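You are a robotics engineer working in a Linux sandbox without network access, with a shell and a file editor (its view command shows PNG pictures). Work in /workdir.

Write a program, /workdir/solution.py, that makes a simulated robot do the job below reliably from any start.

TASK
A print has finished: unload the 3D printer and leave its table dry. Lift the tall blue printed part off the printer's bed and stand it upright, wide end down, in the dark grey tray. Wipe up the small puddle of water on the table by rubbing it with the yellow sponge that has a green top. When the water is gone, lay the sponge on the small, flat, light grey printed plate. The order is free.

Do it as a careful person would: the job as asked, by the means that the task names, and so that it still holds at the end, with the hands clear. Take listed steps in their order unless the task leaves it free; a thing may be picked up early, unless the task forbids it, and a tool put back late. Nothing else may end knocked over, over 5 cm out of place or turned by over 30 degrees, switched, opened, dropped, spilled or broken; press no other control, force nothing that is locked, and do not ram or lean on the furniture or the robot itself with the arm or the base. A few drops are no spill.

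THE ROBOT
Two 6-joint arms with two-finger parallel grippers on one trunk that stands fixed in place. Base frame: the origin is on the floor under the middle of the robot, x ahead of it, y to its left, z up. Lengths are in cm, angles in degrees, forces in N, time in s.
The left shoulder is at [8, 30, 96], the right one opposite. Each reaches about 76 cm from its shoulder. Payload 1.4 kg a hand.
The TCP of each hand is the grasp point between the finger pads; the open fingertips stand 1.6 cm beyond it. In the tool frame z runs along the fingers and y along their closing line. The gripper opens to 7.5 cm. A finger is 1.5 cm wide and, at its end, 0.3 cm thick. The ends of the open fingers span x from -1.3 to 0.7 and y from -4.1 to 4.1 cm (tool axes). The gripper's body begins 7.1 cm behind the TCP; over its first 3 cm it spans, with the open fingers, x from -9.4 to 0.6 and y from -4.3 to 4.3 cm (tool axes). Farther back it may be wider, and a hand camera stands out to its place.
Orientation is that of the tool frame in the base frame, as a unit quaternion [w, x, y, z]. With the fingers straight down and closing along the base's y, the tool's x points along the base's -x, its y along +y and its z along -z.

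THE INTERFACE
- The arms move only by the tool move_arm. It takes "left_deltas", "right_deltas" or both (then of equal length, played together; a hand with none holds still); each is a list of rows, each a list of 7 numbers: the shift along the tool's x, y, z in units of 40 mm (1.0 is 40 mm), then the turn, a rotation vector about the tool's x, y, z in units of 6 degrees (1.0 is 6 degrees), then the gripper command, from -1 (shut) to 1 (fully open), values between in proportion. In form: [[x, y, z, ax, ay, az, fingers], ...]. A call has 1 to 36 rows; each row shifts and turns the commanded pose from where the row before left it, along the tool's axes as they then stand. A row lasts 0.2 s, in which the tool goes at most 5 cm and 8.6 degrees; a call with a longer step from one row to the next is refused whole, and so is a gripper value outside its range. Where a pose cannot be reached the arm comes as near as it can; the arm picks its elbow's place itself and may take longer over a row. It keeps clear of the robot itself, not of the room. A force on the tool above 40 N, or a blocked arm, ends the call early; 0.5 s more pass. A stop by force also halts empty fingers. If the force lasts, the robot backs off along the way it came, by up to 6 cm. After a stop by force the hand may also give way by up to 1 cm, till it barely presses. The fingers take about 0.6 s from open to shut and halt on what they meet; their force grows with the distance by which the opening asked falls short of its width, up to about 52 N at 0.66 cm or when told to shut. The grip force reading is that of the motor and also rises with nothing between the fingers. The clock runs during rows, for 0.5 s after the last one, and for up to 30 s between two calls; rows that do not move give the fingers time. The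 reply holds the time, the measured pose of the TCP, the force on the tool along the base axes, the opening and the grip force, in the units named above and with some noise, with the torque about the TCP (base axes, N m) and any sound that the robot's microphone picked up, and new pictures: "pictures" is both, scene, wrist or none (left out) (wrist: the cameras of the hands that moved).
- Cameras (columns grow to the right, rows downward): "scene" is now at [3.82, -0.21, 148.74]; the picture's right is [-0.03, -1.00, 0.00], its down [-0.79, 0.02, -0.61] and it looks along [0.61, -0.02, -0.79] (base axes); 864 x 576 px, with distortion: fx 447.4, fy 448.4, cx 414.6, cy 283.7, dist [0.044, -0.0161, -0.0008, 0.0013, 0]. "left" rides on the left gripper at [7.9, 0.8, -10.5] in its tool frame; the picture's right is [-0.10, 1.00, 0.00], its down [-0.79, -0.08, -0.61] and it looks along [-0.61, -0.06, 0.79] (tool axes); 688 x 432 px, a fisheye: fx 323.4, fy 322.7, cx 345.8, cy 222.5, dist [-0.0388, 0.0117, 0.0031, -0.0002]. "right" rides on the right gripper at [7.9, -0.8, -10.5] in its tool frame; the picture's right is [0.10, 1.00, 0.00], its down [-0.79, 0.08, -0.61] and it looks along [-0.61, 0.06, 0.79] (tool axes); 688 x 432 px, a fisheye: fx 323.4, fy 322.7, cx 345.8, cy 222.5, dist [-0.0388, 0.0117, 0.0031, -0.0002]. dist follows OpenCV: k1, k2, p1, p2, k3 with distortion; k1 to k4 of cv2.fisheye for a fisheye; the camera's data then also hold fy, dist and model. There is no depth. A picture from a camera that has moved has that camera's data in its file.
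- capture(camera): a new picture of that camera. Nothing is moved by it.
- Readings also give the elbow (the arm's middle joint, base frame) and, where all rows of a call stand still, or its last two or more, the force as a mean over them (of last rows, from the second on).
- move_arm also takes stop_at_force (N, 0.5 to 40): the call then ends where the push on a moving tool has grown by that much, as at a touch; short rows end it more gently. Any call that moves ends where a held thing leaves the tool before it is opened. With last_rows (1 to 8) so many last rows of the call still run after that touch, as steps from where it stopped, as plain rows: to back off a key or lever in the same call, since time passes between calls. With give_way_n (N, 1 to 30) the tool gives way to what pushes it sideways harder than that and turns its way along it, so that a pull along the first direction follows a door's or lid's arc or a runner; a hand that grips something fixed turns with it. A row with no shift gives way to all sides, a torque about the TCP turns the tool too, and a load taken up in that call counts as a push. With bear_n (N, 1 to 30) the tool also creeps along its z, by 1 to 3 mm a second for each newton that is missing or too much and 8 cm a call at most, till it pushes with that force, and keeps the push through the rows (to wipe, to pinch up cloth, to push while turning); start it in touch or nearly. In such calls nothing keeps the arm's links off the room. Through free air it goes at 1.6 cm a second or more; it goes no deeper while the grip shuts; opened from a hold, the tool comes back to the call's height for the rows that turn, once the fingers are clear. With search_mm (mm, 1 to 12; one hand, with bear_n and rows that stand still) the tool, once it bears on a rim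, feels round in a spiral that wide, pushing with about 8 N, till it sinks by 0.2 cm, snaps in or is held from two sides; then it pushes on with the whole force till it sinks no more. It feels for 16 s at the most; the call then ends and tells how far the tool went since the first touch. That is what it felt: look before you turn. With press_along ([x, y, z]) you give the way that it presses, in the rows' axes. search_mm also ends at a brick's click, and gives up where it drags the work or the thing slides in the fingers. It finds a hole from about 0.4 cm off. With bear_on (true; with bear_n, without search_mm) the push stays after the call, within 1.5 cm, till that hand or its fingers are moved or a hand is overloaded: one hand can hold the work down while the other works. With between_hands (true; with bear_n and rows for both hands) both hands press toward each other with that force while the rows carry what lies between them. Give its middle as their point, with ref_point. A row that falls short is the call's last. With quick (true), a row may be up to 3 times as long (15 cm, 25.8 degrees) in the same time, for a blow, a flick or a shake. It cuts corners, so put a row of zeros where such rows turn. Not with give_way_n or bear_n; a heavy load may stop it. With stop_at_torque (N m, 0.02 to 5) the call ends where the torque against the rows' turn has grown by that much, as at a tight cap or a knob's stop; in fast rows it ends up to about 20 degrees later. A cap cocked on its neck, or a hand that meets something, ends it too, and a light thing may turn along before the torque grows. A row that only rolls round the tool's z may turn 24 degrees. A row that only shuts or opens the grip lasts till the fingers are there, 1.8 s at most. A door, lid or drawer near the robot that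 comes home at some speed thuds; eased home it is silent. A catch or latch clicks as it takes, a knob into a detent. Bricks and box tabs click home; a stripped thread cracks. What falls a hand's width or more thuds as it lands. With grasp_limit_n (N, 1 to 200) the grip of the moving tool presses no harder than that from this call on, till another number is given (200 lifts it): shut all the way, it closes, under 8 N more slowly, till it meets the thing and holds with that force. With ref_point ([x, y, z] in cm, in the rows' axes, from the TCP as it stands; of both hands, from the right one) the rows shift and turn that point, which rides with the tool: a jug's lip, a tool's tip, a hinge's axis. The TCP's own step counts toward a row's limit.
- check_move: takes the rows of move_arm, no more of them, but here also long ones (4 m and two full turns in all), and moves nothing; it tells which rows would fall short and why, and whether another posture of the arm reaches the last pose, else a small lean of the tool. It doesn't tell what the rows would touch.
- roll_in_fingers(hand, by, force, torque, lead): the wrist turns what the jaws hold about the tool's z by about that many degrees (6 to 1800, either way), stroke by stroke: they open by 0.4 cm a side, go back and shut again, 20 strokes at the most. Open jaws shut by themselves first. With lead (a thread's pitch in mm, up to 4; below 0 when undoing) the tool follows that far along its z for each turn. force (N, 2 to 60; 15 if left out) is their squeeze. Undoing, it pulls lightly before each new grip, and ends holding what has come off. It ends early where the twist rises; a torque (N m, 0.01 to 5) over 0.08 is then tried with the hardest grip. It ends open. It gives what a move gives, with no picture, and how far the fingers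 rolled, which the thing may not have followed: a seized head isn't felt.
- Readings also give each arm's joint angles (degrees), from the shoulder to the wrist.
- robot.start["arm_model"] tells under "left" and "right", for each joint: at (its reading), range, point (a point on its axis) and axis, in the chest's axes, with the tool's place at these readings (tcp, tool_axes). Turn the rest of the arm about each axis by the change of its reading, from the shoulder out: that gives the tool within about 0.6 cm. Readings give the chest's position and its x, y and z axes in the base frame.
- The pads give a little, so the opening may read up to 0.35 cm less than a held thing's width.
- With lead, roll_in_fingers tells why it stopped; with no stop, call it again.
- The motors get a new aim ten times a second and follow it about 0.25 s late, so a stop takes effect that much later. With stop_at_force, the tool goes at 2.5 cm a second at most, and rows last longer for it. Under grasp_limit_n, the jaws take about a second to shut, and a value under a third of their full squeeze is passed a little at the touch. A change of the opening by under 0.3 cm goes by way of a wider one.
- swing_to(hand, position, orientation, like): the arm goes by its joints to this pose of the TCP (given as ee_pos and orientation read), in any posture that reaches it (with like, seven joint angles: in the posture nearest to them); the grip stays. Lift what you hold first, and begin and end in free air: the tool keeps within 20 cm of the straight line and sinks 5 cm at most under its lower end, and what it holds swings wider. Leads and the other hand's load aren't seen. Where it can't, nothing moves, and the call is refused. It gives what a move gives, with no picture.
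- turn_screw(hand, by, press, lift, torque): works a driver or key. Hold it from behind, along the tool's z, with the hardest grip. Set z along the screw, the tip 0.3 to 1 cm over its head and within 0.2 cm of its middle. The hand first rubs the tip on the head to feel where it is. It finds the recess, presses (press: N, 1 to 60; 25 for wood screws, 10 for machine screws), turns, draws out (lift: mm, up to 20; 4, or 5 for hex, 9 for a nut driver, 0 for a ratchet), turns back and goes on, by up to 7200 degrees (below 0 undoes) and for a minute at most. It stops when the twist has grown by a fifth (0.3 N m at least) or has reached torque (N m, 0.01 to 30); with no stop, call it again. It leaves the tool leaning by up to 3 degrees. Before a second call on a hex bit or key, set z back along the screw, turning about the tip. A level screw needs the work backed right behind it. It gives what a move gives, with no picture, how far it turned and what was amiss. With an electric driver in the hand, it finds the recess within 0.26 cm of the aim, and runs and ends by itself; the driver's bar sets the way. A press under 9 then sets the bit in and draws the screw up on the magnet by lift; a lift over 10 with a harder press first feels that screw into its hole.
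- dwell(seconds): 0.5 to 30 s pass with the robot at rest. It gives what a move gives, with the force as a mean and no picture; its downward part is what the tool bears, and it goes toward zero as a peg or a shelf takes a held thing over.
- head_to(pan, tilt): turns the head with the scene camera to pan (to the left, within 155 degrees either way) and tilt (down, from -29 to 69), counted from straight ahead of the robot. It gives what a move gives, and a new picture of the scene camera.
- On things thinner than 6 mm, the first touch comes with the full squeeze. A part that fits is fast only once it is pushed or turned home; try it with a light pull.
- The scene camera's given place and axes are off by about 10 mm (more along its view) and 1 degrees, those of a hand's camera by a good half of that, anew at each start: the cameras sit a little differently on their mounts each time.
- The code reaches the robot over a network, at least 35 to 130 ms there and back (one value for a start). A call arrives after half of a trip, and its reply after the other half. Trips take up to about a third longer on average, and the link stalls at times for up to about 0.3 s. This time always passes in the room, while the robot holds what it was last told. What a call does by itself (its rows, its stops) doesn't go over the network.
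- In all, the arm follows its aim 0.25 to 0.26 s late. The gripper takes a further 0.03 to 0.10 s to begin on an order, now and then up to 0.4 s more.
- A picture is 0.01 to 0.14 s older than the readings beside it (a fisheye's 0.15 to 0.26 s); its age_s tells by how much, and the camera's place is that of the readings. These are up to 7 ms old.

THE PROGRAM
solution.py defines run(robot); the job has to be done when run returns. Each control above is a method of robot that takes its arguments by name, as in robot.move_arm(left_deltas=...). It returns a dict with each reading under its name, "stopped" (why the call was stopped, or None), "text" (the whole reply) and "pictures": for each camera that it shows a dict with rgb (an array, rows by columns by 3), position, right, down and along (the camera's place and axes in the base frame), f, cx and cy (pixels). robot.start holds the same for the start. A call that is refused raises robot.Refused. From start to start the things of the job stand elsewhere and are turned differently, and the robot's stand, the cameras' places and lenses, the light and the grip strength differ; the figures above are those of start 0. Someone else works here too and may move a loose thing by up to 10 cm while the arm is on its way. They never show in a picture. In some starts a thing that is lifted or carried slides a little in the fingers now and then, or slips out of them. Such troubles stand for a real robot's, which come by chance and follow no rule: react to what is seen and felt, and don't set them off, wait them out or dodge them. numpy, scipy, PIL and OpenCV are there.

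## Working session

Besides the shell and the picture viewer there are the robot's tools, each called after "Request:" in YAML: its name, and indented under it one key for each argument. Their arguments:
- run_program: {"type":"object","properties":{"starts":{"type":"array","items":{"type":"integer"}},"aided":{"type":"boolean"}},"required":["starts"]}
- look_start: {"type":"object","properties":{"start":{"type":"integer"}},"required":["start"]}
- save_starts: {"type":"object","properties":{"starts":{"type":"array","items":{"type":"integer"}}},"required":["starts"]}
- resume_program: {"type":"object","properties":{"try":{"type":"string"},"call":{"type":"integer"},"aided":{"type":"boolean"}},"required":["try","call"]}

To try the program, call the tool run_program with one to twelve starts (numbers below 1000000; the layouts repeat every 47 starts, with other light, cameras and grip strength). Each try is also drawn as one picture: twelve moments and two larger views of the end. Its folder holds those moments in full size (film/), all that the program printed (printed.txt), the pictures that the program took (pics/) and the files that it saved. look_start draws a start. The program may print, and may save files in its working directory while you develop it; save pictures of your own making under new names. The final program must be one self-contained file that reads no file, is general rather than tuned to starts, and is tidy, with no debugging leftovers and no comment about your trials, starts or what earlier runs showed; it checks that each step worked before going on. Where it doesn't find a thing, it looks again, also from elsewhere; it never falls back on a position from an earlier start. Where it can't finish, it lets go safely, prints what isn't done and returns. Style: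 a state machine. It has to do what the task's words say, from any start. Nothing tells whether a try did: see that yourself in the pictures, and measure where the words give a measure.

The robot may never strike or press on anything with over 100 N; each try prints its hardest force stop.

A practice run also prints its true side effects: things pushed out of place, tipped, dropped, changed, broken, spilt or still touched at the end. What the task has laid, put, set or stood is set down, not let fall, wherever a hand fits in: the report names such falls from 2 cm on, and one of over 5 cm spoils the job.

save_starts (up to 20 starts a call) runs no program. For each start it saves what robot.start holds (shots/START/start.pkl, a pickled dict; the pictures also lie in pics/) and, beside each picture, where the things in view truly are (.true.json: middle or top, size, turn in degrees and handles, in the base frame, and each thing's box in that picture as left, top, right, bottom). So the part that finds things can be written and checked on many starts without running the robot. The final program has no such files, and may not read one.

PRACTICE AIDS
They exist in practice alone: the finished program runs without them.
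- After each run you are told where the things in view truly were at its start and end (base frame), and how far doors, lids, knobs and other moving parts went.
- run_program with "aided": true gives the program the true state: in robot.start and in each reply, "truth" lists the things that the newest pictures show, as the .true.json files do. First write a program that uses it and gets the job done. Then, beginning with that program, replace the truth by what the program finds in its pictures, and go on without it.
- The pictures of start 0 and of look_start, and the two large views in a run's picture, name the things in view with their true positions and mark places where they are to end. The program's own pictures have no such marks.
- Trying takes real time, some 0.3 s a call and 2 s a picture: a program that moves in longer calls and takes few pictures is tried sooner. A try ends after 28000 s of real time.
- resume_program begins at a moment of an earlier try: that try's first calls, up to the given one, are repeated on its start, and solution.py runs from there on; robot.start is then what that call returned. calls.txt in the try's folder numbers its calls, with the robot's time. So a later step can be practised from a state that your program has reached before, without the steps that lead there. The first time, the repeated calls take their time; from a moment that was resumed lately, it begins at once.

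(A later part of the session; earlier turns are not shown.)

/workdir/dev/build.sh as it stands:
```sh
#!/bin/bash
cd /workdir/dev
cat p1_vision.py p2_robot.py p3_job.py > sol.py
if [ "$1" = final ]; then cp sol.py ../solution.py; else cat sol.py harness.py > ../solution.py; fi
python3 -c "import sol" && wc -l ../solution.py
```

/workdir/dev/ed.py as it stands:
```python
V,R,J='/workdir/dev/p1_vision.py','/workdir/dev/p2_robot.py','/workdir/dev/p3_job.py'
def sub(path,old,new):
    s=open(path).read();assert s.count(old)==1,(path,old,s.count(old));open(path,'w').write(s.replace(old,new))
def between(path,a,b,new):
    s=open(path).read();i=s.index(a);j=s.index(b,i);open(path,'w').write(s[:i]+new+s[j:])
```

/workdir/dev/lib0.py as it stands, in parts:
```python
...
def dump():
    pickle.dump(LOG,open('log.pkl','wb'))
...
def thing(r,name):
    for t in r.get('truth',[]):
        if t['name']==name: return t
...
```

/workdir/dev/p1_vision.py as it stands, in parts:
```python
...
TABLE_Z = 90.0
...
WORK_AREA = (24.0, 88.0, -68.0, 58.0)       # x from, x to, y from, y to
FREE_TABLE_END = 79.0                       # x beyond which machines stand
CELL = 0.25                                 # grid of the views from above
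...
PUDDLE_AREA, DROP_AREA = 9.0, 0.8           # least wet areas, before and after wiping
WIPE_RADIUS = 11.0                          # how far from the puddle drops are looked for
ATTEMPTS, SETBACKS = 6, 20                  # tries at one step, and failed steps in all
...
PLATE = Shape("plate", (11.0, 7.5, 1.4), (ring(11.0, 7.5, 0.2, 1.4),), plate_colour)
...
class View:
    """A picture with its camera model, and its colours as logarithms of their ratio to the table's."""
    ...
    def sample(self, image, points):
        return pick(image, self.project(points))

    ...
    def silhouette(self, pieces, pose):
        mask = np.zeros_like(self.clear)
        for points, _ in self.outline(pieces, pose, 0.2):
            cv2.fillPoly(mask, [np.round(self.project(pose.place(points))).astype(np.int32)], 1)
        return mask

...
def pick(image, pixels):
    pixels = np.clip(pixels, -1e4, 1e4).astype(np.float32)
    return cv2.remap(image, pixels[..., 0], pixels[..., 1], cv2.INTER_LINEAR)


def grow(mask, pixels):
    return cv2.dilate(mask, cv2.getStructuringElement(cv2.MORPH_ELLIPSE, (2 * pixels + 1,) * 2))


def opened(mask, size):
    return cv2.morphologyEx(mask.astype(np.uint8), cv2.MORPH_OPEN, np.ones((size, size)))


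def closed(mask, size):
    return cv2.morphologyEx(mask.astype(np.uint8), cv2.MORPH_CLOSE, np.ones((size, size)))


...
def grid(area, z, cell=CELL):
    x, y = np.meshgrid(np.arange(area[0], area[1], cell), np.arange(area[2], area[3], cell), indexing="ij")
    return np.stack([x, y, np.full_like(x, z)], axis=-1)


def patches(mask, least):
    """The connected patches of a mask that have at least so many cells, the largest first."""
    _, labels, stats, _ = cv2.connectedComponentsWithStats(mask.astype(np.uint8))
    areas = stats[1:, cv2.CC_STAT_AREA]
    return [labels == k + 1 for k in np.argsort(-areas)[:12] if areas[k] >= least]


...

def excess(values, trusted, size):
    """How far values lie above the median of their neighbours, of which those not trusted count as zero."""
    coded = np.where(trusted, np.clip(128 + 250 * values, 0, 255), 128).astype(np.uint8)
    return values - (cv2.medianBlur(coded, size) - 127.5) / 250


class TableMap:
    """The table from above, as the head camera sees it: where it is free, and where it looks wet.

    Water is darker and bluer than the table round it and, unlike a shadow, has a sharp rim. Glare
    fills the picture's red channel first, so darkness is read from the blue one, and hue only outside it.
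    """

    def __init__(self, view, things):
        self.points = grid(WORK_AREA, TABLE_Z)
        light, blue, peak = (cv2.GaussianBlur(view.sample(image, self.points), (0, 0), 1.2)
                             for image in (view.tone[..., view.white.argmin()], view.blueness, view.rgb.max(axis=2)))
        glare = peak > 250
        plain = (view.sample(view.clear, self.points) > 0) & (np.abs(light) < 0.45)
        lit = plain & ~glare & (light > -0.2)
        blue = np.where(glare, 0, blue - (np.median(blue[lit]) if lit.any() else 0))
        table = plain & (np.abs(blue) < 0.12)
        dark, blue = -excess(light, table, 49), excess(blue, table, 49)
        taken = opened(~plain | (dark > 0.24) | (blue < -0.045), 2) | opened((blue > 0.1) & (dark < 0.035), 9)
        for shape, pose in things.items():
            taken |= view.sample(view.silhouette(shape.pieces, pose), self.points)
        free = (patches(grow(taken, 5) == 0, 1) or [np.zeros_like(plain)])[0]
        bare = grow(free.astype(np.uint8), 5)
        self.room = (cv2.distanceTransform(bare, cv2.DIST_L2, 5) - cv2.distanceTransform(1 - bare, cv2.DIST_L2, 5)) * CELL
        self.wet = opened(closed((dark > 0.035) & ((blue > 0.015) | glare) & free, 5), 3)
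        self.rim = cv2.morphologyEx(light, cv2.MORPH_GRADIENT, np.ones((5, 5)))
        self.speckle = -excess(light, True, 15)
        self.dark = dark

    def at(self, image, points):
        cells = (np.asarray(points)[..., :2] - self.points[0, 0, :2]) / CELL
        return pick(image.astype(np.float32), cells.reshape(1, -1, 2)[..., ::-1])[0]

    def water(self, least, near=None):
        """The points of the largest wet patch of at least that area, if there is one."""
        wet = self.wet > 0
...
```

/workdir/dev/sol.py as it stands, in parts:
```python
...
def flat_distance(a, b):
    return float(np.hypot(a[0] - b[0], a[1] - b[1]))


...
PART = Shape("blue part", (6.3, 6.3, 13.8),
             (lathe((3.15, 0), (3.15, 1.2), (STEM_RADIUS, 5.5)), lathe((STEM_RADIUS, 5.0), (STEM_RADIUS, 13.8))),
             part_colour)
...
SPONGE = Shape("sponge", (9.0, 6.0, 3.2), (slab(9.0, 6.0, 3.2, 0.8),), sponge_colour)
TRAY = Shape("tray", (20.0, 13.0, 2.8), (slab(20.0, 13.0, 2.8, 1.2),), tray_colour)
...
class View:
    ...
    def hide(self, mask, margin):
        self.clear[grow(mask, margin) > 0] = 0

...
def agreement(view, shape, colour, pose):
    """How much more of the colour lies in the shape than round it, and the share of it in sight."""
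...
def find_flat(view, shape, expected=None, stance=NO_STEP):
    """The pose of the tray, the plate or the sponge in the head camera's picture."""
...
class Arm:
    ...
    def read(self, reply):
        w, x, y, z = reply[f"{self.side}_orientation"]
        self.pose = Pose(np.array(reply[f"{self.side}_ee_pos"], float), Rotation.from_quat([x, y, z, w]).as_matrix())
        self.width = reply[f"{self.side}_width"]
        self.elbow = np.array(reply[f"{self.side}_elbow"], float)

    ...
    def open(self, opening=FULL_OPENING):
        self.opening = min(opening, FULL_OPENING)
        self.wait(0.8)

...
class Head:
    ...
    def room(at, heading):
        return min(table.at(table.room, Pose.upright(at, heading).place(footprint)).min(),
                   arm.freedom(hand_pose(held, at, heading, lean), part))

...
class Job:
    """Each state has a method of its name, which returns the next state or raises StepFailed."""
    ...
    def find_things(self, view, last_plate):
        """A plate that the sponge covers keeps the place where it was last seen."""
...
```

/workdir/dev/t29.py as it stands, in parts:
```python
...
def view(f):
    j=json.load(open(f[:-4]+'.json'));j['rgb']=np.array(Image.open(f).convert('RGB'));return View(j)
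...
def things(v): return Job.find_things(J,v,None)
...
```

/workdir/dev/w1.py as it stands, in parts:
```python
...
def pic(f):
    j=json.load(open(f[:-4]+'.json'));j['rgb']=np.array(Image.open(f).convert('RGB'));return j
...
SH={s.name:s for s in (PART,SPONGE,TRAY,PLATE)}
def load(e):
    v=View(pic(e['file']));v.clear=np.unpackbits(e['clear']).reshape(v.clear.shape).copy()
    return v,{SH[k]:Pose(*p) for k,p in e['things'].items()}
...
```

```bash
cd /workdir/dev; cat > w12.py <<'E'
import glob,re,numpy as np
np.set_printoptions(precision=2,suppress=True,linewidth=150)
A=[]
for f in sorted(glob.glob('/workdir/runs/0[12]*/trace.txt')):
    if int(f.split('/')[3][:3])<15: continue
    for blk in open(f).read().split('== '):
        if not blk.startswith('WIPE') or 'touch ' not in blk.split('touch_down')[-1]: continue
        L=blk.split('\n');i=[k for k,l in enumerate(L) if 'touch_down to' in l][0];j=[k for k,l in enumerate(L) if 'above expected' in l][0]
        v=lambda s:np.array(s.split('[')[1].split(']')[0].split(),float)
        g=v(L[i]);a=v(L[j-1]);hd=np.radians(float(re.search('hd=(-?\d+)',L[j-1])[1]));out=a[:2]-[6,-30];out/=np.linalg.norm(out)
        d=a-g;w=float(re.search('w=([\d.]+)',L[j-1])[1])
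        zs=[v(l)[2]-a[2] for l in L[j+1:j+3] if 'at=' in l]
        A.append((d[:2]@out,d[:2]@[-out[1],out[0]],d[2],w,*zs))
        if f.split('/')[3] in('021_start55','016_start4'): print(f,np.array(A[-1]))
A=np.array([a for a in A if len(a)==6]);print(len(A));print(np.percentile(A,[0,10,50,90,100],axis=0))
E
python3 w12.py; grep -A26 "== WIPE" ../runs/021_start55/trace.txt | cut -c1-170 | head -50
```

```text
/workdir/runs/016_start4/trace.txt [ 0.28  0.1   0.98  3.49 -0.94]
/workdir/runs/016_start4/trace.txt [ 0.32  0.09  0.84  3.49 -0.45]
/workdir/runs/016_start4/trace.txt [ 0.31  0.15  0.59  3.49 -0.71]
/workdir/runs/016_start4/trace.txt [ 0.27 -0.08 -0.76  3.5   0.3   0.34]
/workdir/runs/016_start4/trace.txt [ 0.39  0.16 -0.06  3.49 -0.2 ]
/workdir/runs/016_start4/trace.txt [ 0.24 -0.04 -0.52  3.5   0.2   0.22]
/workdir/runs/021_start55/trace.txt [ 0.43  0.16 -0.37  3.64 -0.01]
37
[[-1.27 -0.08 -1.13  3.09 -0.18 -0.14]
 [ 0.22 -0.03 -0.9   3.45 -0.07 -0.07]
 [ 0.34  0.08 -0.7   3.75  0.07  0.08]
 [ 0.53  0.18 -0.01  3.97  0.19  0.2 ]
 [ 0.58  0.28  0.75  3.99  0.3   0.44]]
== WIPE
  #70 t=106.2 r n=10 d=30.5 at=[ 50.   -12.47 102.73] hd=12 lean=35.0 w=3.61 F=[-8.6, -5.6, -5.0]  
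    touch_down to [ 50.12 -12.3   93.16]
  #71 t=107.8 r n=5 d=3.6 at=[ 50.11 -12.24  99.33] hd=13 lean=33.8 w=3.61 F=[2.0, -0.2, 2.6]  
  #72 t=109.2 r n=4 d=3.0 at=[ 50.17 -12.17  96.45] hd=12 lean=33.8 w=3.61 F=[-1.8, -0.2, 1.5]  
  #73 t=110.0 r n=1 d=0.6 at=[ 50.19 -12.13  95.98] hd=12 lean=33.9 w=3.61 F=[0.1, -0.7, 2.5]  
  #74 t=110.8 r n=1 d=0.6 at=[ 50.12 -12.19  95.32] hd=12 lean=33.8 w=3.61 F=[-0.2, 0.1, 1.1]  
  #75 t=111.6 r n=1 d=0.6 at=[ 50.17 -12.14  94.81] hd=12 lean=34.0 w=3.61 F=[0.6, 0.4, 2.0]  
  #76 t=112.4 r n=1 d=0.6 at=[ 50.09 -12.1   94.16] hd=13 lean=33.8 w=3.61 F=[0.2, -0.1, 1.2]  
  #77 t=113.2 r n=1 d=0.6 at=[ 50.14 -12.14  93.67] hd=12 lean=34.0 w=3.61 F=[-3.2, -0.8, 2.4]  
  #78 t=114.0 r n=1 d=0.6 at=[ 50.22 -12.05  93.2 ] hd=13 lean=34.3 w=3.61 F=[2.2, 0.6, 3.7]  
  #79 t=114.8 r n=1 d=0.6 at=[ 50.31 -12.03  93.01] hd=13 lean=34.7 w=3.64 F=[1.0, 0.9, 3.4]  
  #80 t=115.6 r n=1 d=0.6 at=[ 50.46 -11.99  92.79] hd=12 lean=35.2 w=3.64 F=[0.3, 0.6, 5.8]  
    touch -0.37 above expected, height_error 0.40
INJECT drop in WIPE
  #81 t=117.0 r n=4 d=4.6 at=[ 51.96 -14.94  92.78] hd=14 lean=37.2 w=3.64 F=[3.3, 3.3, 4.4]  
  #82 t=118.4 r n=3 d=3.5 at=[ 52.27 -18.2   92.23] hd=14 lean=36.0 w=7.49 F=[-6.8, 0.7, -0.2]  
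  #83 t=119.4 r n=2 d=4.0 at=[ 52.27 -18.29  91.94] hd=14 lean=37.8 w=7.49 F=[-6.3, 0.7, 18.7]  
  #84 t=127.2 r n=36 d=0.3 at=[ 52.59 -19.09  91.96] hd=14 lean=38.4 w=3.41 F=[-8.2, 0.4, 14.7]  
  #85 t=134.3 r n=33 d=5.3 at=[ 52.36 -18.14  92.07] hd=9 lean=39.3 w=3.07 F=[-8.5, -7.7, 14.1]  
  #86 t=135.8 r n=4 d=6.0 at=[ 51.2  -16.03  93.48] hd=12 lean=33.9 w=3.12 F=[-6.5, -3.3, -1.4]  
    held at [ 1.42 -0.19  2.37] lean 33.9
== CHECK_WATER
  #87 t=137.3 r n=5 d=8.5 at=[ 51.33 -15.9  101.93] hd=12 lean=33.6 w=3.12 F=[-7.8, -2.9, -5.4]  
  #88 t=139.7 r n=9 d=27.2 at=[ 43.16 -41.95 102.31] hd=-15 lean=32.8 w=3.12 F=[2.8, -0.3, -0.1]  
  #89 t=140.5 r n=1 d=0.0 at=[ 43.15 -41.96 102.32] hd=-15 lean=32.9 w=3.12 F=[4.0, -0.8, 0.7] PIC 
    fit sponge hand: mid [ 44.47 -42.16 100.95] yaw -15 tilt [-0.1  1.1] agr 0.81/0.55 truth [43.9, -41.8, 101.1]  /workdir/dev/w12.py:10: SyntaxWarning: invalid escape sequence '\d'
  g=v(L[i]);a=v(L[j-1]);hd=np.radians(float(re.search('hd=(-?\d+)',L[j-1])[1]));out=a[:2]-[6,-30];out/=np.linalg.norm(out)
/workdir/dev/w12.py:11: SyntaxWarning: invalid escape sequence '\d'
  d=a-g;w=float(re.search('w=([\d.]+)',L[j-1])[1])
```

```bash
cd /workdir/dev; python3 - <<'E'
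from ed import *
s=open(V).read();i=s.index('def excess(values')
s=s[:i]+'''def excess(values, trusted, size):
    """How far values lie above the median of their neighbours, of which those not trusted count as zero."""
    coded = np.where(trusted, np.clip(128 + 250 * values, 0, 255), 128).astype(np.uint8)
    return values - (cv2.medianBlur(coded, size) - 127.5) / 250


class TableMap:
    """The table from above, as the head camera sees it: how much room there is, and where it looks wet.

    Water is darker and bluer than the table and, unlike a shadow, has a sharp rim. Glare spoils the hue
    and the picture's brightest channel, so darkness is read from its dimmest one.
    """

    def __init__(self, view, things):
        self.points = grid(WORK_AREA, TABLE_Z)
        light, blue, peak = (cv2.GaussianBlur(view.sample(image, self.points), (0, 0), 1.2)
                             for image in (view.tone[..., view.white.argmin()], view.blueness, view.rgb.max(axis=2)))
        glare = peak > 250
        plain = (view.sample(view.clear, self.points) > 0) & (np.abs(light) < 0.45)
        lit = plain & ~glare & (light > -0.2)
        blue = np.where(glare, 0, blue - (np.median(blue[lit]) if lit.any() else 0))
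        table = plain & (np.abs(blue) < 0.12)
        self.dark, self.speckle = -excess(light, table, 49), -excess(light, True, 15)
        dim, blue = self.dark > 0.035, excess(blue, table, 49)
        taken = opened(~plain | (self.dark > 0.24) | (blue < -0.045), 2) | opened((blue > 0.1) & ~dim, 9)
        for shape, pose in things.items():
            taken |= view.sample(view.silhouette(shape.pieces, pose), self.points)
        free = (patches(grow(taken, 5) == 0, 1) or [np.zeros_like(plain)])[0] & (self.points[..., 0] < FREE_TABLE_END)
        inside, outside = (cv2.distanceTransform(np.uint8(grow(free, 5) == k), cv2.DIST_L2, 5) for k in (1, 0))
        self.room = (inside - outside) * CELL
        self.wet = opened(closed(dim & ((blue > 0.015) | glare) & free, 5), 3)

    def room_at(self, points):
        """How far each point lies from the nearest thing or edge; below zero inside a thing."""
        cells = (np.asarray(points)[:, :2] - self.points[0, 0, :2]) / CELL
        return pick(self.room, cells[None, :, ::-1])[0]

    def stands_out(self, patch):
        """How much darker a patch is than most of the table close round it."""
        around = (grow(patch, 4) > grow(patch, 2)) & (self.room > 0)
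        return np.median(self.dark[patch]) - np.percentile(self.dark[around], 75) if around.any() else 0.0

    def puddle(self):
        """The points of the puddle, if there is one."""
        best = max(patches(self.wet, PUDDLE_AREA / CELL ** 2), key=self.stands_out, default=None)
        return self.points[best] if best is not None and self.stands_out(best) > PUDDLE_CONTRAST else None

    def drops(self, middle, contrast):
        """The points of what is left of a puddle, down to specks of that contrast, if anything is."""
        near = np.linalg.norm(self.points - middle, axis=-1) < WIPE_RADIUS
        found = [p for p in patches(self.wet * near, DROP_AREA / CELL ** 2) if self.stands_out(p) > PUDDLE_CONTRAST]
        found += [p for p in patches(opened(self.speckle > contrast, 2) * near, 1) if self.room[p].min() > 0.3]
        return self.points[np.any(found, axis=0)] if found else None
'''
open(V,'w').write(s)
sub(V,"return cv2.dilate(mask, cv2.getStructuringElement","return cv2.dilate(mask.astype(np.uint8), cv2.getStructuringElement")
sub(V,"WIPE_RADIUS = 11.0                          # how far","PUDDLE_CONTRAST, SPECK_CONTRAST = 0.035, 0.028\nWIPE_RADIUS = 8.0                           # how far")
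E
./build.sh; cat > w13.py <<'E'
from w1 import *
E=[e for e in pickle.load(open('w1.pkl','rb')) if e['kind']=='run']
def one(ab):
    a,b=ab
    va,ta=load(a);Ta=TableMap(va,ta);w=Ta.puddle()
    if w is None: return [a['key']+' NO PUDDLE']
    if a['key'][:3] in ('012','013','014'): return []
    m=w.mean(0);out=[]
    d=os.path.dirname(a['file'])
    for f in sorted(glob.glob(d+'/*scene.png'))[1:]:
        p=pic(f)
        if abs(p['along'][2]+.73)>.02 or abs(p['along'][1])>.05: continue
        if f<=a['file']: continue
        v=View(p);th=Job.find_things(J,v,ta.get(PLATE)) if f!=b['file'] else load(b)[1]
        if PLATE not in th and PLATE in ta: th[PLATE]=ta[PLATE]
        T=TableMap(v,th)
        if T.puddle() is not None: continue
        near=np.linalg.norm(T.points-m,axis=-1)<WIPE_RADIUS
        if (T.room[near]>0).mean()<.4: continue
        res=[T.drops(m,c) for c in (.02,.024,.028,.032,.04)]
        out.append((f[14:-10],[0 if r is None else round(len(r)*CELL**2,2) for r in res],None if res[0] is None else (res[0].mean(0)-m)[:2].round(1)))
    return out
with Pool() as P: R=sum(P.map(one,list(zip(E[::2],E[1::2]))),[])
print(len(R))
for r in R:
    if isinstance(r,str) or r[1][1]: print(r)
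print(sum(1 for r in R if r[1][0]))
E
time python3 w13.py
```

```text
1519 ../solution.py
145
('015_start33/pics/158', [0.56, 0.31, 0, 0, 0], array([-6.8,  3.8]))
('016_start4/pics/176', [7.06, 5.19, 4.38, 3.56, 1.5], array([1.1, 2.3]))
('016_start4/pics/194', [1.81, 3.88, 3.19, 1.69, 0.25], array([5.6, 0. ]))
('016_start4/pics/222', [12.5, 10.81, 8.94, 7.94, 5.56], array([3.1, 3.1]))
('016_start4/pics/254', [6.75, 6.19, 7.38, 7.5, 5.25], array([1.9, 6.5]))
('016_start4/pics/270', [6.5, 8.0, 9.62, 7.88, 5.06], array([1.9, 6.5]))
('016_start4/pics/274', [12.5, 11.06, 9.12, 7.31, 5.19], array([3.1, 3.3]))
('016_start4/pics/301', [12.38, 10.38, 8.38, 6.81, 4.94], array([3.1, 3.2]))
('016_start4/pics/322', [7.0, 6.19, 8.62, 7.38, 5.0], array([2. , 6.4]))
('016_start4/pics/341', [11.69, 12.06, 22.12, 20.88, 17.88], array([ 3.5, -0.3]))
('016_start4/pics/358', [13.31, 10.88, 9.94, 7.25, 3.25], array([ 2. , -1.5]))
('016_start4/pics/394', [26.5, 23.0, 20.31, 16.94, 12.62], array([-1.2, -1.3]))
('016_start4/pics/408', [16.69, 14.38, 12.56, 10.69, 7.44], array([-1.8, -0.9]))
('016_start4/pics/434', [12.44, 10.5, 8.38, 7.62, 6.06], array([-2.8, -1.9]))
('016_start4/pics/453', [8.75, 6.0, 4.38, 3.25, 1.12], array([-2. , -1.6]))
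('017_start38/pics/113', [0.19, 0.12, 0.06, 0, 0], array([-5.3,  5.9]))
('020_start47/pics/166', [0.06, 0.06, 0.06, 0, 0], array([-6.7,  4.3]))
('021_start55/pics/109', [5.31, 5.0, 4.12, 3.44, 2.19], array([ 1.7, -2.7]))
('021_start55/pics/133', [6.31, 5.88, 5.5, 4.69, 3.31], array([ 1.5, -2.6]))
('021_start60/pics/107', [0.25, 0.31, 0.25, 0.12, 0.12], array([ 5.9, -1.4]))
('023_start132381/pics/124', [0.62, 0.5, 0.25, 0.25, 0], array([-1. ,  3.5]))
('023_start406060/pics/115', [0.94, 8.62, 6.75, 5.0, 2.56], array([-1.6,  2.9]))
('023_start406060/pics/137', [1.31, 1.0, 0.69, 0.62, 0.25], array([-1.5,  2.9]))
('023_start406060/pics/156', [11.75, 9.69, 7.38, 5.88, 3.12], array([-4.6,  1.9]))
('023_start406060/pics/177', [1.06, 0.62, 0.5, 0.38, 0], array([-1.3,  3. ]))
('023_start406060/pics/195', [11.19, 9.12, 7.5, 6.38, 3.0], array([-4.6,  2. ]))
('023_start406060/pics/216', [1.06, 0.75, 0.5, 0.5, 0.25], array([-1.4,  3. ]))
('023_start406060/pics/233', [1.81, 4.0, 6.56, 4.12, 2.25], array([-1.6,  2.9]))
('023_start406060/pics/254', [1.12, 1.12, 0.81, 0.62, 0.38], array([-1.4,  3. ]))
('023_start406060/pics/271', [2.31, 2.06, 10.12, 9.06, 6.31], array([-2.1,  3.2]))
('023_start406060/pics/292', [1.25, 1.0, 0.88, 0.62, 0.25], array([-1.3,  3.1]))
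('023_start406060/pics/310', [1.75, 1.31, 1.19, 0.88, 7.62], array([-1.6,  2.9]))
('023_start406060/pics/330', [1.44, 0.88, 0.81, 0.75, 0.25], array([-1.6,  2.9]))
('024_start406060/pics/109', [8.88, 7.12, 6.31, 4.31, 1.75], array([-5. ,  1.9]))
('024_start406060/pics/152', [7.88, 7.06, 5.0, 4.06, 1.38], array([-5. ,  1.9]))
('024_start406060/pics/269', [0, 0.56, 7.44, 6.0, 3.94], None)
48
real	3m57.811s
user	7m22.341s
sys	0m1.910s
```

```bash
cd /workdir/dev; cat > w14.py <<'E'
from w1 import *
E={e['key'].split(':')[0]:e for e in pickle.load(open('w1.pkl','rb'))[::-1] if e['kind']=='run'}
ims=[]
for k in sys.argv[1:]:
    run,n=k.split(':');va,ta=load(E[run]);m=TableMap(va,ta).puddle().mean(0)
    v=View(pic(f'/workdir/runs/{run}/pics/{n}_scene.png'));th=Job.find_things(J,v,ta.get(PLATE));print(k,{s.name:p.at.round(1) for s,p in th.items()},'first plate',ta[PLATE].at.round(1))
    T=TableMap(v,th);c=np.unravel_index(np.linalg.norm(T.points-m,axis=-1).argmin(),T.room.shape)
    cut=lambda a:cv2.resize(a[c[0]-60:c[0]+60,c[1]-60:c[1]+60][::-1,::-1],(360,360),interpolation=cv2.INTER_NEAREST)
    g=lambda m:np.dstack([np.clip(m,0,255).astype('uint8')]*3)
    a=g(60+3000*T.speckle);a[T.room<0.3,0]=140
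    ims.append(np.vstack([cut(v.sample(v.rgb,T.points).astype('uint8')),cut(a)]))
Image.fromarray(np.hstack(ims)).save('z.jpg',quality=88)
E
python3 w14.py 024_start406060:109 021_start60:107 017_start38:113 020_start47:166
```

```text
024_start406060:109 {'blue part': array([57.7, 15.2, 90. ]), 'sponge': array([ 48.4, -47.9,  90. ]), 'tray': array([58., 14., 90.]), 'plate': array([42.4, -7.3, 90. ])} first plate [42.4 -7.3 90. ]
021_start60:107 {'blue part': array([59.6,  7.9, 90. ]), 'tray': array([59.4,  7.2, 90. ]), 'plate': array([39.6, -9.2, 90. ])} first plate [39.6 -9.2 90. ]
017_start38:113 {'blue part': array([66.5, 10. , 90. ]), 'sponge': array([ 33.7, -46.3,  90. ]), 'tray': array([66.1, 10.1, 90. ]), 'plate': array([44.1, -4.6, 90. ])} first plate [44.1 -4.6 90. ]
020_start47:166 {'blue part': array([56.3,  9.7, 90. ]), 'sponge': array([35.1, -6.4, 91.4]), 'tray': array([56.4,  9.7, 90. ]), 'plate': array([34.8, -5.9, 90. ])} first plate [34.8 -5.9 90. ]
```

View /workdir/dev/z.jpg

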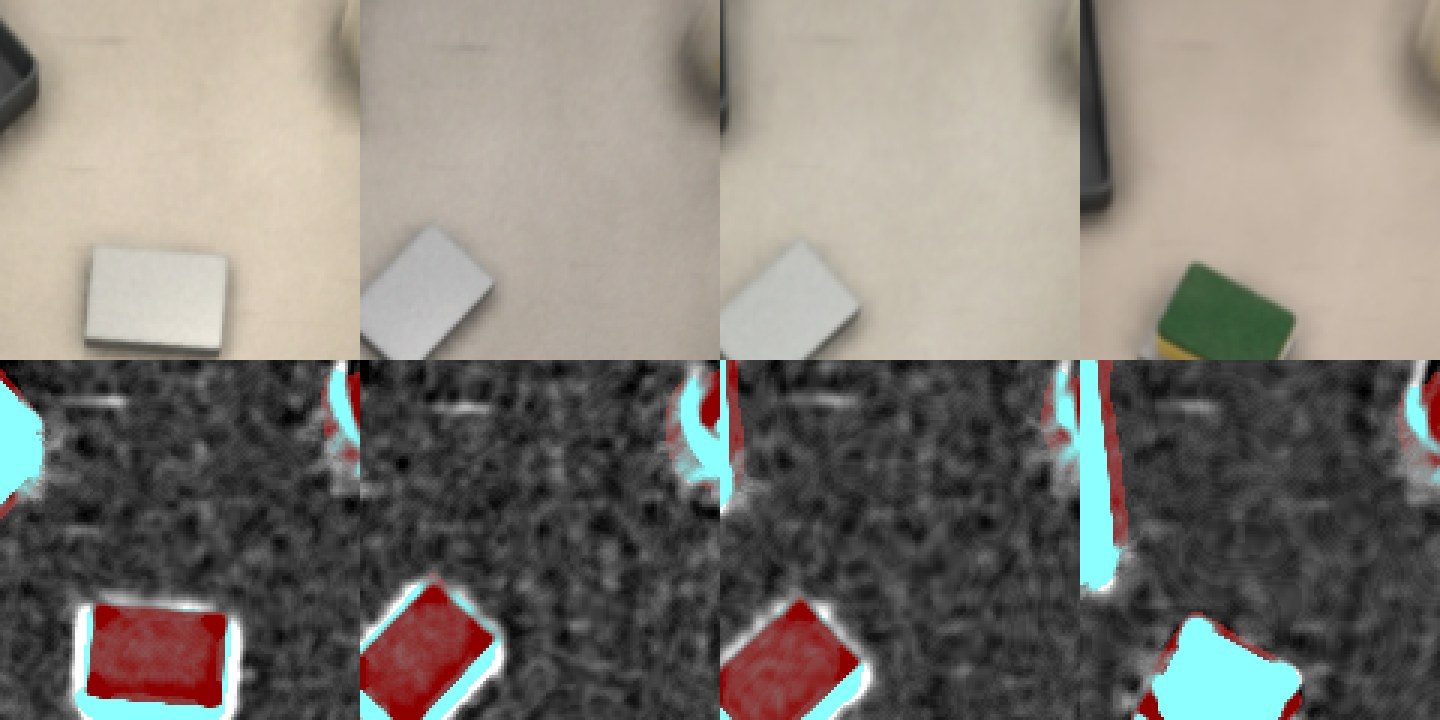

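```bash
cd /workdir/dev; python3 - <<'E'
from ed import *
between(V,"    def drops(self","        return self.points[np.any",'''    def drops(self, middle, contrast):
        """The points of what is left of a puddle, down to specks of that contrast, if anything is.

        A speck that clings to a thing is its shadow.
        """
        distance = np.linalg.norm(self.points - middle, axis=-1)
        near = distance < WIPE_RADIUS + 2
        found = [p for p in patches(self.wet * near, DROP_AREA / CELL ** 2) if self.stands_out(p) > PUDDLE_CONTRAST]
        found += [p for p in patches(opened(self.speckle > contrast, 2) * near, 3)
                  if distance[p].max() < WIPE_RADIUS and self.room[p].min() > 0.3 and self.room[p].mean() > 1.1]
''')
E
./build.sh; cat > w15.py <<'E'
"""cache things for all head pictures of runs after wiping"""
from w1 import *
E=[e for e in pickle.load(open('w1.pkl','rb')) if e['kind']=='run']
def one(ab):
    a,b=ab
    va,ta=load(a);w=TableMap(va,ta).puddle()
    if w is None or a['key'][:3] in ('012','013','014') or a['key'].startswith('016_start4'): return []
    m=w.mean(0);out=[]
    for f in sorted(glob.glob(os.path.dirname(a['file'])+'/*scene.png'))[1:]:
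        p=pic(f)
        if abs(p['along'][2]+.73)>.02 or abs(p['along'][1])>.05 or f<=a['file']: continue
        v=View(p)
        if TableMap(v,{}).puddle() is not None: continue
        th=Job.find_things(J,v,ta.get(PLATE))
        if PLATE not in th and PLATE in ta: th[PLATE]=ta[PLATE]
        out.append(dict(key=f[14:-10],file=f,clear=np.packbits(v.clear),things={s.name:(p.at,p.axes) for s,p in th.items()},m=m))
    return out
if __name__=='__main__':
    if not os.path.exists('w15.pkl'):
        with Pool() as P: pickle.dump(sum(P.map(one,list(zip(E[::2],E[1::2]))),[]),open('w15.pkl','wb'))
    R=pickle.load(open('w15.pkl','rb'));print(len(R))
    for e in R:
        v,th=load(e);T=TableMap(v,th);m=e['m']
        res=[T.drops(m,c) for c in (.02,.024,.028,.032,.04)]
        r=[0 if r is None else round(len(r)*CELL**2,2) for r in res]
        if any(r[1:]): print(e['key'],r,[(x.mean(0)-m)[:2].round(1) for x in res[1:] if x is not None][-1])
E
time python3 w15.py
```

```text
1524 ../solution.py
130
021_start55/pics/109 [5.31, 5.0, 4.12, 3.44, 2.19] [ 1.9 -2.7]
021_start55/pics/133 [6.31, 5.88, 5.5, 4.69, 3.31] [ 1.4 -2.6]
023_start132381/pics/124 [0.62, 0.5, 0.25, 0.25, 0] [-1.   3.6]
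023_start406060/pics/115 [0.94, 0.88, 0.81, 0.5, 0.25] [-1.6  2.9]
023_start406060/pics/137 [1.31, 1.0, 0.69, 0.62, 0.25] [-1.6  2.9]
023_start406060/pics/156 [1.69, 1.38, 1.19, 0.94, 0.62] [-1.6  3. ]
023_start406060/pics/177 [1.06, 0.62, 0.5, 0.38, 0] [-1.4  3. ]
023_start406060/pics/195 [1.88, 1.56, 1.19, 1.12, 0.5] [-1.5  3.1]
023_start406060/pics/216 [1.06, 0.75, 0.5, 0.5, 0.25] [-1.4  3.1]
023_start406060/pics/233 [1.81, 1.56, 1.12, 0.88, 0.69] [-1.6  3. ]
023_start406060/pics/254 [1.12, 1.12, 0.81, 0.62, 0.38] [-1.4  3. ]
023_start406060/pics/271 [2.0, 1.88, 1.62, 1.38, 0.88] [-1.6  2.9]
023_start406060/pics/292 [1.25, 1.0, 0.88, 0.62, 0.25] [-1.4  3.1]
023_start406060/pics/310 [1.75, 1.31, 1.19, 0.88, 0.69] [-1.6  3. ]
023_start406060/pics/330 [1.44, 0.88, 0.81, 0.75, 0.25] [-1.6  2.9]
024_start406060/pics/269 [0, 0, 0.25, 0, 0] [-4.8  5.9]
real	2m21.370s
user	4m2.492s
sys	0m1.471s
```

```bash
cd /workdir/dev; cat > w16.py <<'E'
from w1 import *
import sol
E=pickle.load(open('w1.pkl','rb'))+pickle.load(open('w15.pkl','rb'))
def one(e):
    v,th=load(e);out=[]
    for s in (PART,SPONGE):
        if s in th: v.hide(v.silhouette(s.pieces,th[s]),2)
    for shape in (PLATE,TRAY):
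        calls=[];bf=sol.best_fit
        def lg(view,shape,colour,g,*a,**k):
            p=bf(view,shape,colour,g,*a,least=0.3);calls.append(None if p is None else (round(agreement(view,shape,colour,p)[0],2),p.at[:2].round(0)));return None if p is None or calls[-1][0]<.55 else p
        sol.best_fit=lg;find_flat(v,shape);sol.best_fit=bf
        out.append((e['key'],shape.name,calls))
    return out
with Pool() as P: R=sum(P.map(one,E),[])
for name in ('plate','tray'):
    first=[r[2][0][0] for r in R if r[1]==name and r[2][0] and len(r[2])==1]
    print(name,len(first),np.percentile(first,[0,1,5,25,50]))
    print(' far',[(r[0],r[2][0]) for r in R if r[1]==name and r[2][0] and r[2][0][1][0]>70])
    print(' fallback',[(r[0],r[2][1][0],*r[2][1][1]) for r in sorted([r for r in R if r[1]==name and len(r[2])>1 and r[2][1]],key=lambda r:-r[2][1][0])[:14]])
E
time python3 w16.py | sed 's/np.float64//g'
```

```text
plate 299 [0.55  0.55  0.889 0.92  0.93 ]
 far [('015_start20:137', (0.45, array([ 82., -12.]))), ('015_start22:124', (0.52, array([ 79., -24.]))), ('015_start32:155', (0.43, array([ 77., -11.]))), ('015_start33:158', (0.44, array([77., -4.]))), ('015_start34:129', (0.54, array([ 76., -12.]))), ('015_start35:121', (0.52, array([ 76., -11.]))), ('015_start4:330', (0.38, array([ 82., -21.]))), ('016_start20:161', (0.46, array([ 82., -12.]))), ('016_start4:456', (0.38, array([ 83., -22.]))), ('017_start24:134', (0.42, array([ 80., -15.]))), ('017_start36:131', (0.52, array([ 80., -14.]))), ('017_start37:137', (0.45, array([ 83., -12.]))), ('017_start38:141', (0.45, array([ 82., -12.]))), ('017_start39:138', (0.38, array([ 81., -19.]))), ('017_start4:149', (0.38, array([ 82., -21.]))), ('018_start41:148', (0.42, array([ 85., -15.]))), ('018_start42:135', (0.44, array([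 82., -12.]))), ('018_start43:141', (0.46, array([ 82., -13.]))), ('018_start44:123', (0.41, array([ 77., -12.]))), ('018_start45:124', (0.52, array([ 78., -13.]))), ('018_start46:127', (0.52, array([ 79., -13.]))), ('019_start49:131', (0.53, array([ 76., -12.]))), ('019_start50:151', (0.39, array([ 83., -19.]))), ('019_start52:137', (0.5, array([ 78., -13.]))), ('020_start53:176', (0.37, array([ 79., -17.]))), ('021_start56:145', (0.37, array([ 84., -19.]))), ('021_start57:195', (0.42, array([ 87., -12.]))), ('023_start22809:140', (0.46, array([ 78., -12.]))), ('023_start236614:134', (0.47, array([ 81., -17.]))), ('023_start256075:147', (0.49, array([ 81., -12.]))), ('023_start355011:141', (0.46, array([ 83., -12.]))), ('023_start406060:330', (0.54, array([ 79., -12.]))), ('023_start489463:113', (0.54, array([ 75., -11.]))), ('023_start774174:133', (0.46, array([ 82., -13.]))), ('023_start832709:141', (0.42, array([ 79., -13.]))), ('024_start406060:326', (0.55, array([ 79., -12.]))), ('024_start489463:123', (0.53, array([ 77., -12.]))), ('015_start20/pics/137', (0.45, array([ 82., -12.]))), ('015_start22/pics/124', (0.52, array([ 79., -24.]))), ('015_start32/pics/155', (0.43, array([ 77., -11.]))), ('015_start33/pics/158', (0.44, array([77., -4.]))), ('015_start34/pics/129', (0.54, array([ 76., -12.]))), ('015_start35/pics/121', (0.52, array([ 76., -11.]))), ('015_start4/pics/330', (0.38, array([ 82., -21.]))), ('016_start20/pics/161', (0.46, array([ 82., -12.]))), ('016_start24/pics/124', (0.42, array([ 80., -15.]))), ('017_start24/pics/134', (0.42, array([ 80., -15.]))), ('017_start36/pics/131', (0.52, array([ 80., -14.]))), ('017_start37/pics/137', (0.45, array([ 83., -12.]))), ('017_start38/pics/141', (0.45, array([ 82., -12.]))), ('017_start39/pics/138', (0.38, array([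 81., -19.]))), ('017_start4/pics/149', (0.38, array([ 82., -21.]))), ('018_start41/pics/148', (0.42, array([ 85., -15.]))), ('018_start42/pics/135', (0.44, array([ 82., -12.]))), ('018_start43/pics/141', (0.46, array([ 82., -13.]))), ('018_start44/pics/123', (0.41, array([ 77., -12.]))), ('018_start45/pics/124', (0.52, array([ 78., -13.]))), ('018_start46/pics/127', (0.52, array([ 79., -13.]))), ('019_start49/pics/128', (0.53, array([ 77., -12.]))), ('019_start50/pics/148', (0.39, array([ 83., -19.]))), ('019_start52/pics/134', (0.49, array([ 77., -13.]))), ('020_start53/pics/176', (0.37, array([ 79., -17.]))), ('021_start56/pics/145', (0.37, array([ 84., -19.]))), ('021_start57/pics/195', (0.42, array([ 87., -12.]))), ('023_start22809/pics/140', (0.46, array([ 78., -12.]))), ('023_start236614/pics/134', (0.47, array([ 81., -17.]))), ('023_start256075/pics/147', (0.49, array([ 81., -12.]))), ('023_start355011/pics/141', (0.46, array([ 83., -12.]))), ('023_start406060/pics/137', (0.54, array([ 79., -12.]))), ('023_start406060/pics/177', (0.54, array([ 79., -12.]))), ('023_start406060/pics/216', (0.54, array([ 79., -12.]))), ('023_start406060/pics/254', (0.51, array([ 79., -12.]))), ('023_start406060/pics/292', (0.52, array([ 79., -12.]))), ('023_start406060/pics/330', (0.54, array([ 79., -12.]))), ('023_start489463/pics/110', (0.53, array([ 77., -12.]))), ('023_start832709/pics/141', (0.42, array([ 79., -13.]))), ('024_start406060/pics/131', (0.55, array([ 79., -12.]))), ('024_start406060/pics/174', (0.54, array([ 79., -12.]))), ('024_start406060/pics/213', (0.45, array([ 79., -11.]))), ('024_start406060/pics/250', (0.54, array([ 79., -12.]))), ('024_start406060/pics/289', (0.55, array([ 79., -12.]))), ('024_start406060/pics/326', (0.55, array([ 79., -12.]))), ('024_start489463/pics/123',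 (0.53, array([ 77., -12.])))]
 fallback [('015_start34:129', 0.55, (76.0), (-12.0)), ('015_start34/pics/129', 0.55, (76.0), (-12.0)), ('023_start406060/pics/292', 0.55, (79.0), (-12.0)), ('024_start406060/pics/250', 0.55, (79.0), (-12.0)), ('023_start406060:330', 0.54, (79.0), (-12.0)), ('023_start489463:113', 0.54, (75.0), (-11.0)), ('023_start406060/pics/137', 0.54, (79.0), (-12.0)), ('023_start406060/pics/177', 0.54, (79.0), (-12.0)), ('023_start406060/pics/216', 0.54, (79.0), (-12.0)), ('023_start406060/pics/254', 0.54, (79.0), (-12.0)), ('023_start406060/pics/330', 0.54, (79.0), (-12.0)), ('024_start406060/pics/174', 0.54, (79.0), (-12.0)), ('024_start406060/pics/213', 0.54, (79.0), (-12.0)), ('018_start46:127', 0.53, (79.0), (-13.0))]
tray 374 [0.63   0.7273 0.79   0.86   0.88  ]
 far [('016_start24:127', (0.36, array([72., -3.]))), ('023_start774174:133', (0.32, array([72.,  1.]))), ('017_start24/pics/115', (0.35, array([71., -3.]))), ('019_start50/pics/124', (0.46, array([71.,  0.])))]
 fallback [('019_start48:148', 0.92, (62.0), (19.0)), ('018_start44/pics/103', 0.92, (61.0), (8.0)), ('019_start48/pics/148', 0.92, (62.0), (19.0)), ('018_start44:123', 0.91, (61.0), (8.0)), ('018_start44/pics/123', 0.91, (61.0), (8.0)), ('023_start132381:124', 0.9, (57.0), (2.0)), ('023_start132381/pics/105', 0.9, (57.0), (2.0)), ('023_start132381/pics/124', 0.9, (57.0), (2.0)), ('023_start236614:134', 0.88, (66.0), (7.0)), ('019_start50/pics/124', 0.88, (67.0), (2.0)), ('023_start236614/pics/134', 0.88, (66.0), (7.0)), ('016_start24/pics/105', 0.87, (62.0), (-3.0)), ('017_start24/pics/115', 0.87, (62.0), (-3.0)), ('016_start24:127', 0.86, (62.0), (-2.0))]
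real	2m22.411s
user	3m58.279s
sys	0m5.402s
```

```bash
cd /workdir/dev; cat > w17.py <<'E'
from w1 import *
import sol
E=[e for e in pickle.load(open('w1.pkl','rb')) if e['kind']=='shot']
gain=float(sys.argv[1]);step=int(sys.argv[2])
N={PART:'blue printed part',TRAY:'finished parts tray',SPONGE:'sponge',PLATE:'grey printed plate'}
def one(e):
    p=pic(e['file'])
    if gain: p['rgb']=np.clip(p['rgb']*max(1,gain/np.percentile(View(p).sample(View(p).rgb[...,1],grid((46,62,-24,-4),TABLE_Z,1)),70)),0,255).round()
    v=View(p);v.clear=np.unpackbits(e['clear']).reshape(v.clear.shape).copy()
    tr={t['name']:t for t in json.load(open(e['file'][:-4]+'.true.json'))['things']}
    sc={};bf=sol.best_fit
    def lg(view,shape,colour,g,*a,**k):
        q=bf(view,shape,colour,g,*a,**k)
        if q: sc[shape]=agreement(view,shape,colour,q)[0]
        return q
    sol.best_fit=lg;th=Job.find_things(J,v,None);sol.best_fit=bf
    return e['key'],{s.name:(flat_distance(th[s].at,tr[N[s]]['centre']),sc[s]) if s in th else None for s in N if s.name in e['things']},v.white
with Pool() as P: R=P.map(one,E[::step])
for n in SH:
    r=[(k,d[n]) for k,d,w in R if n in d]
    print(n,len(r),'missing',[k for k,x in r if x is None],'wrong',[(k,round(x[0],1),round(x[1],2)) for k,x in r if x and x[0]>4.5],'lowest',[(k,round(s,2)) for s,k in sorted((x[1],k) for k,x in r if x)[:5]])
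E
python3 w17.py 0 1; python3 w17.py 245 2; python3 w17.py 258 2
```

```text
blue part 166 missing ['0', '1', '10', '12', '13', '14', '15', '16', '17', '18', '19', '2', '20', '2001', '2002', '2003', '2004', '2005', '2006', '2007', '2008', '2009', '2010', '2011', '2012', '2013', '2014', '2015', '2016', '2017', '2018', '2019', '2020', '21', '22', '23', '24', '25', '26', '27', '28', '29', '3', '30', '3001', '3002', '3003', '3004', '3005', '3006', '3007', '3008', '3009', '3010', '3011', '3012', '3013', '3014', '3015', '3016', '3017', '3018', '3020', '3021', '3022', '3023', '3024', '3025', '3026', '3027', '3028', '3029', '3030', '3031', '3032', '3033', '3034', '3035', '3036', '3037', '3038', '3039', '3040', '3041', '3042', '3043', '3044', '3045', '3046', '3047', '3048', '3049', '3050', '3051', '3052', '3053', '3054', '3055', '3056', '3057', '3058', '3059', '3060', '3061', '3062', '3063', '3064', '3065', '3067', '3068', '3069', '3070', '3071', '3072', '3073', '3074', '3075', '3076', '3077', '3078', '3079', '3080', '3081', '3082', '3083', '3084', '3085', '3086', '3087', '3088', '3089', '3090', '3091', '3092', '3093', '3094', '3095', '3096', '3097', '3098', '3099', '31', '3100', '3101', '3102', '32', '33', '34', '35', '36', '37', '38', '39', '4', '40', '41', '42', '43', '44', '45', '46', '5', '6', '7', '8', '9'] wrong [] lowest []
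sponge 139 missing ['0', '1', '12', '13', '14', '15', '16', '19', '2', '20', '2001', '2002', '2003', '2004', '2005', '2006', '2007', '2008', '2009', '2010', '2011', '2013', '2014', '2015', '2016', '2018', '2019', '2020', '21', '22', '23', '24', '25', '26', '27', '28', '29', '30', '3001', '3002', '3003', '3005', '3006', '3007', '3008', '3009', '3010', '3012', '3013', '3014', '3015', '3016', '3017', '3020', '3021', '3022', '3023', '3024', '3027', '3028', '3029', '3030', '3031', '3032', '3033', '3034', '3035', '3036', '3037', '3038', '3039', '3040', '3041', '3042', '3043', '3044', '3045', '3048', '3049', '3050', '3052', '3053', '3054', '3055', '3056', '3057', '3059', '3060', '3061', '3062', '3063', '3064', '3067', '3068', '3069', '3070', '3071', '3074', '3075', '3076', '3077', '3078', '3079', '3080', '3082', '3083', '3084', '3085', '3086', '3087', '3088', '3089', '3090', '3091', '3092', '3095', '3096', '3099', '31', '3100', '3101', '3102', '32', '33', '34', '35', '36', '37', '4', '40', '41', '44', '45', '46', '5', '6', '7', '8', '9'] wrong [] lowest []
tray 166 missing [] wrong [] lowest [('3061', 0.72), ('40', 0.8), ('7', 0.8), ('34', 0.82), ('3092', 0.82)]
plate 166 missing [] wrong [] lowest [('3065', 0.8), ('3061', 0.83), ('40', 0.88), ('3052', 0.88), ('3007', 0.89)]
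blue part 83 missing ['0', '10', '13', '15', '17', '19', '20', '2002', '2004', '2006', '2008', '2010', '2012', '2014', '2016', '2018', '2020', '22', '24', '26', '28', '3', '3001', '3003', '3005', '3007', '3009', '3011', '3013', '3015', '3017', '3020', '3022', '3024', '3026', '3028', '3030', '3032', '3034', '3036', '3038', '3040', '3042', '3044', '3046', '3048', '3050', '3052', '3054', '3056', '3058', '3060', '3062', '3064', '3067', '3069', '3071', '3073', '3075', '3077', '3079', '3081', '3083', '3085', '3087', '3089', '3091', '3093', '3095', '3097', '3099', '3100', '3102', '33', '35', '37', '39', '40', '42', '44', '46', '6', '8'] wrong [] lowest []
sponge 69 missing ['0', '13', '15', '19', '20', '2002', '2004', '2006', '2008', '2010', '2014', '2016', '2018', '2020', '22', '24', '26', '28', '3001', '3003', '3005', '3007', '3009', '3013', '3015', '3017', '3020', '3022', '3024', '3028', '3030', '3032', '3034', '3036', '3038', '3040', '3042', '3044', '3048', '3050', '3052', '3054', '3056', '3060', '3062', '3064', '3067', '3069', '3071', '3075', '3077', '3079', '3083', '3085', '3087', '3089', '3091', '3095', '3099', '3100', '3102', '33', '35', '37', '40', '44', '46', '6', '8'] wrong [] lowest []
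tray 83 missing ['3064'] wrong [] lowest [('28', 0.67), ('20', 0.73), ('40', 0.8), ('3052', 0.82), ('3042', 0.83)]
plate 83 missing ['3073', '8'] wrong [] lowest [('28', 0.59), ('3026', 0.65), ('20', 0.82), ('40', 0.85), ('3052', 0.88)]
blue part 83 missing ['0', '10', '13', '15', '17', '19', '20', '2002', '2004', '2006', '2008', '2010', '2012', '2014', '2016', '2018', '2020', '22', '24', '26', '28', '3', '3001', '3003', '3005', '3007', '3009', '3011', '3013', '3015', '3017', '3020', '3022', '3024', '3026', '3028', '3030', '3032', '3034', '3036', '3038', '3040', '3042', '3044', '3046', '3048', '3050', '3052', '3054', '3056', '3058', '3060', '3062', '3064', '3067', '3069', '3071', '3073', '3075', '3077', '3079', '3081', '3083', '3085', '3087', '3089', '3091', '3093', '3095', '3097', '3099', '3100', '3102', '33', '35', '37', '39', '40', '42', '44', '46', '6', '8'] wrong [] lowest []
sponge 69 missing ['0', '13', '15', '19', '20', '2002', '2004', '2006', '2008', '2010', '2014', '2016', '2018', '2020', '22', '24', '26', '28', '3001', '3003', '3005', '3007', '3009', '3013', '3015', '3017', '3020', '3022', '3024', '3028', '3030', '3032', '3034', '3036', '3038', '3040', '3042', '3044', '3048', '3050', '3052', '3054', '3056', '3060', '3062', '3064', '3067', '3069', '3071', '3075', '3077', '3079', '3083', '3085', '3087', '3089', '3091', '3095', '3099', '3100', '3102', '33', '35', '37', '40', '44', '46', '6', '8'] wrong [] lowest []
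tray 83 missing ['20', '28', '3064'] wrong [] lowest [('2016', 0.75), ('3073', 0.77), ('40', 0.78), ('3042', 0.8), ('2010', 0.81)]
plate 83 missing ['3026', '3073', '8'] wrong [] lowest [('28', 0.55), ('2010', 0.57), ('3093', 0.59), ('2016', 0.64), ('3081', 0.65)]
```

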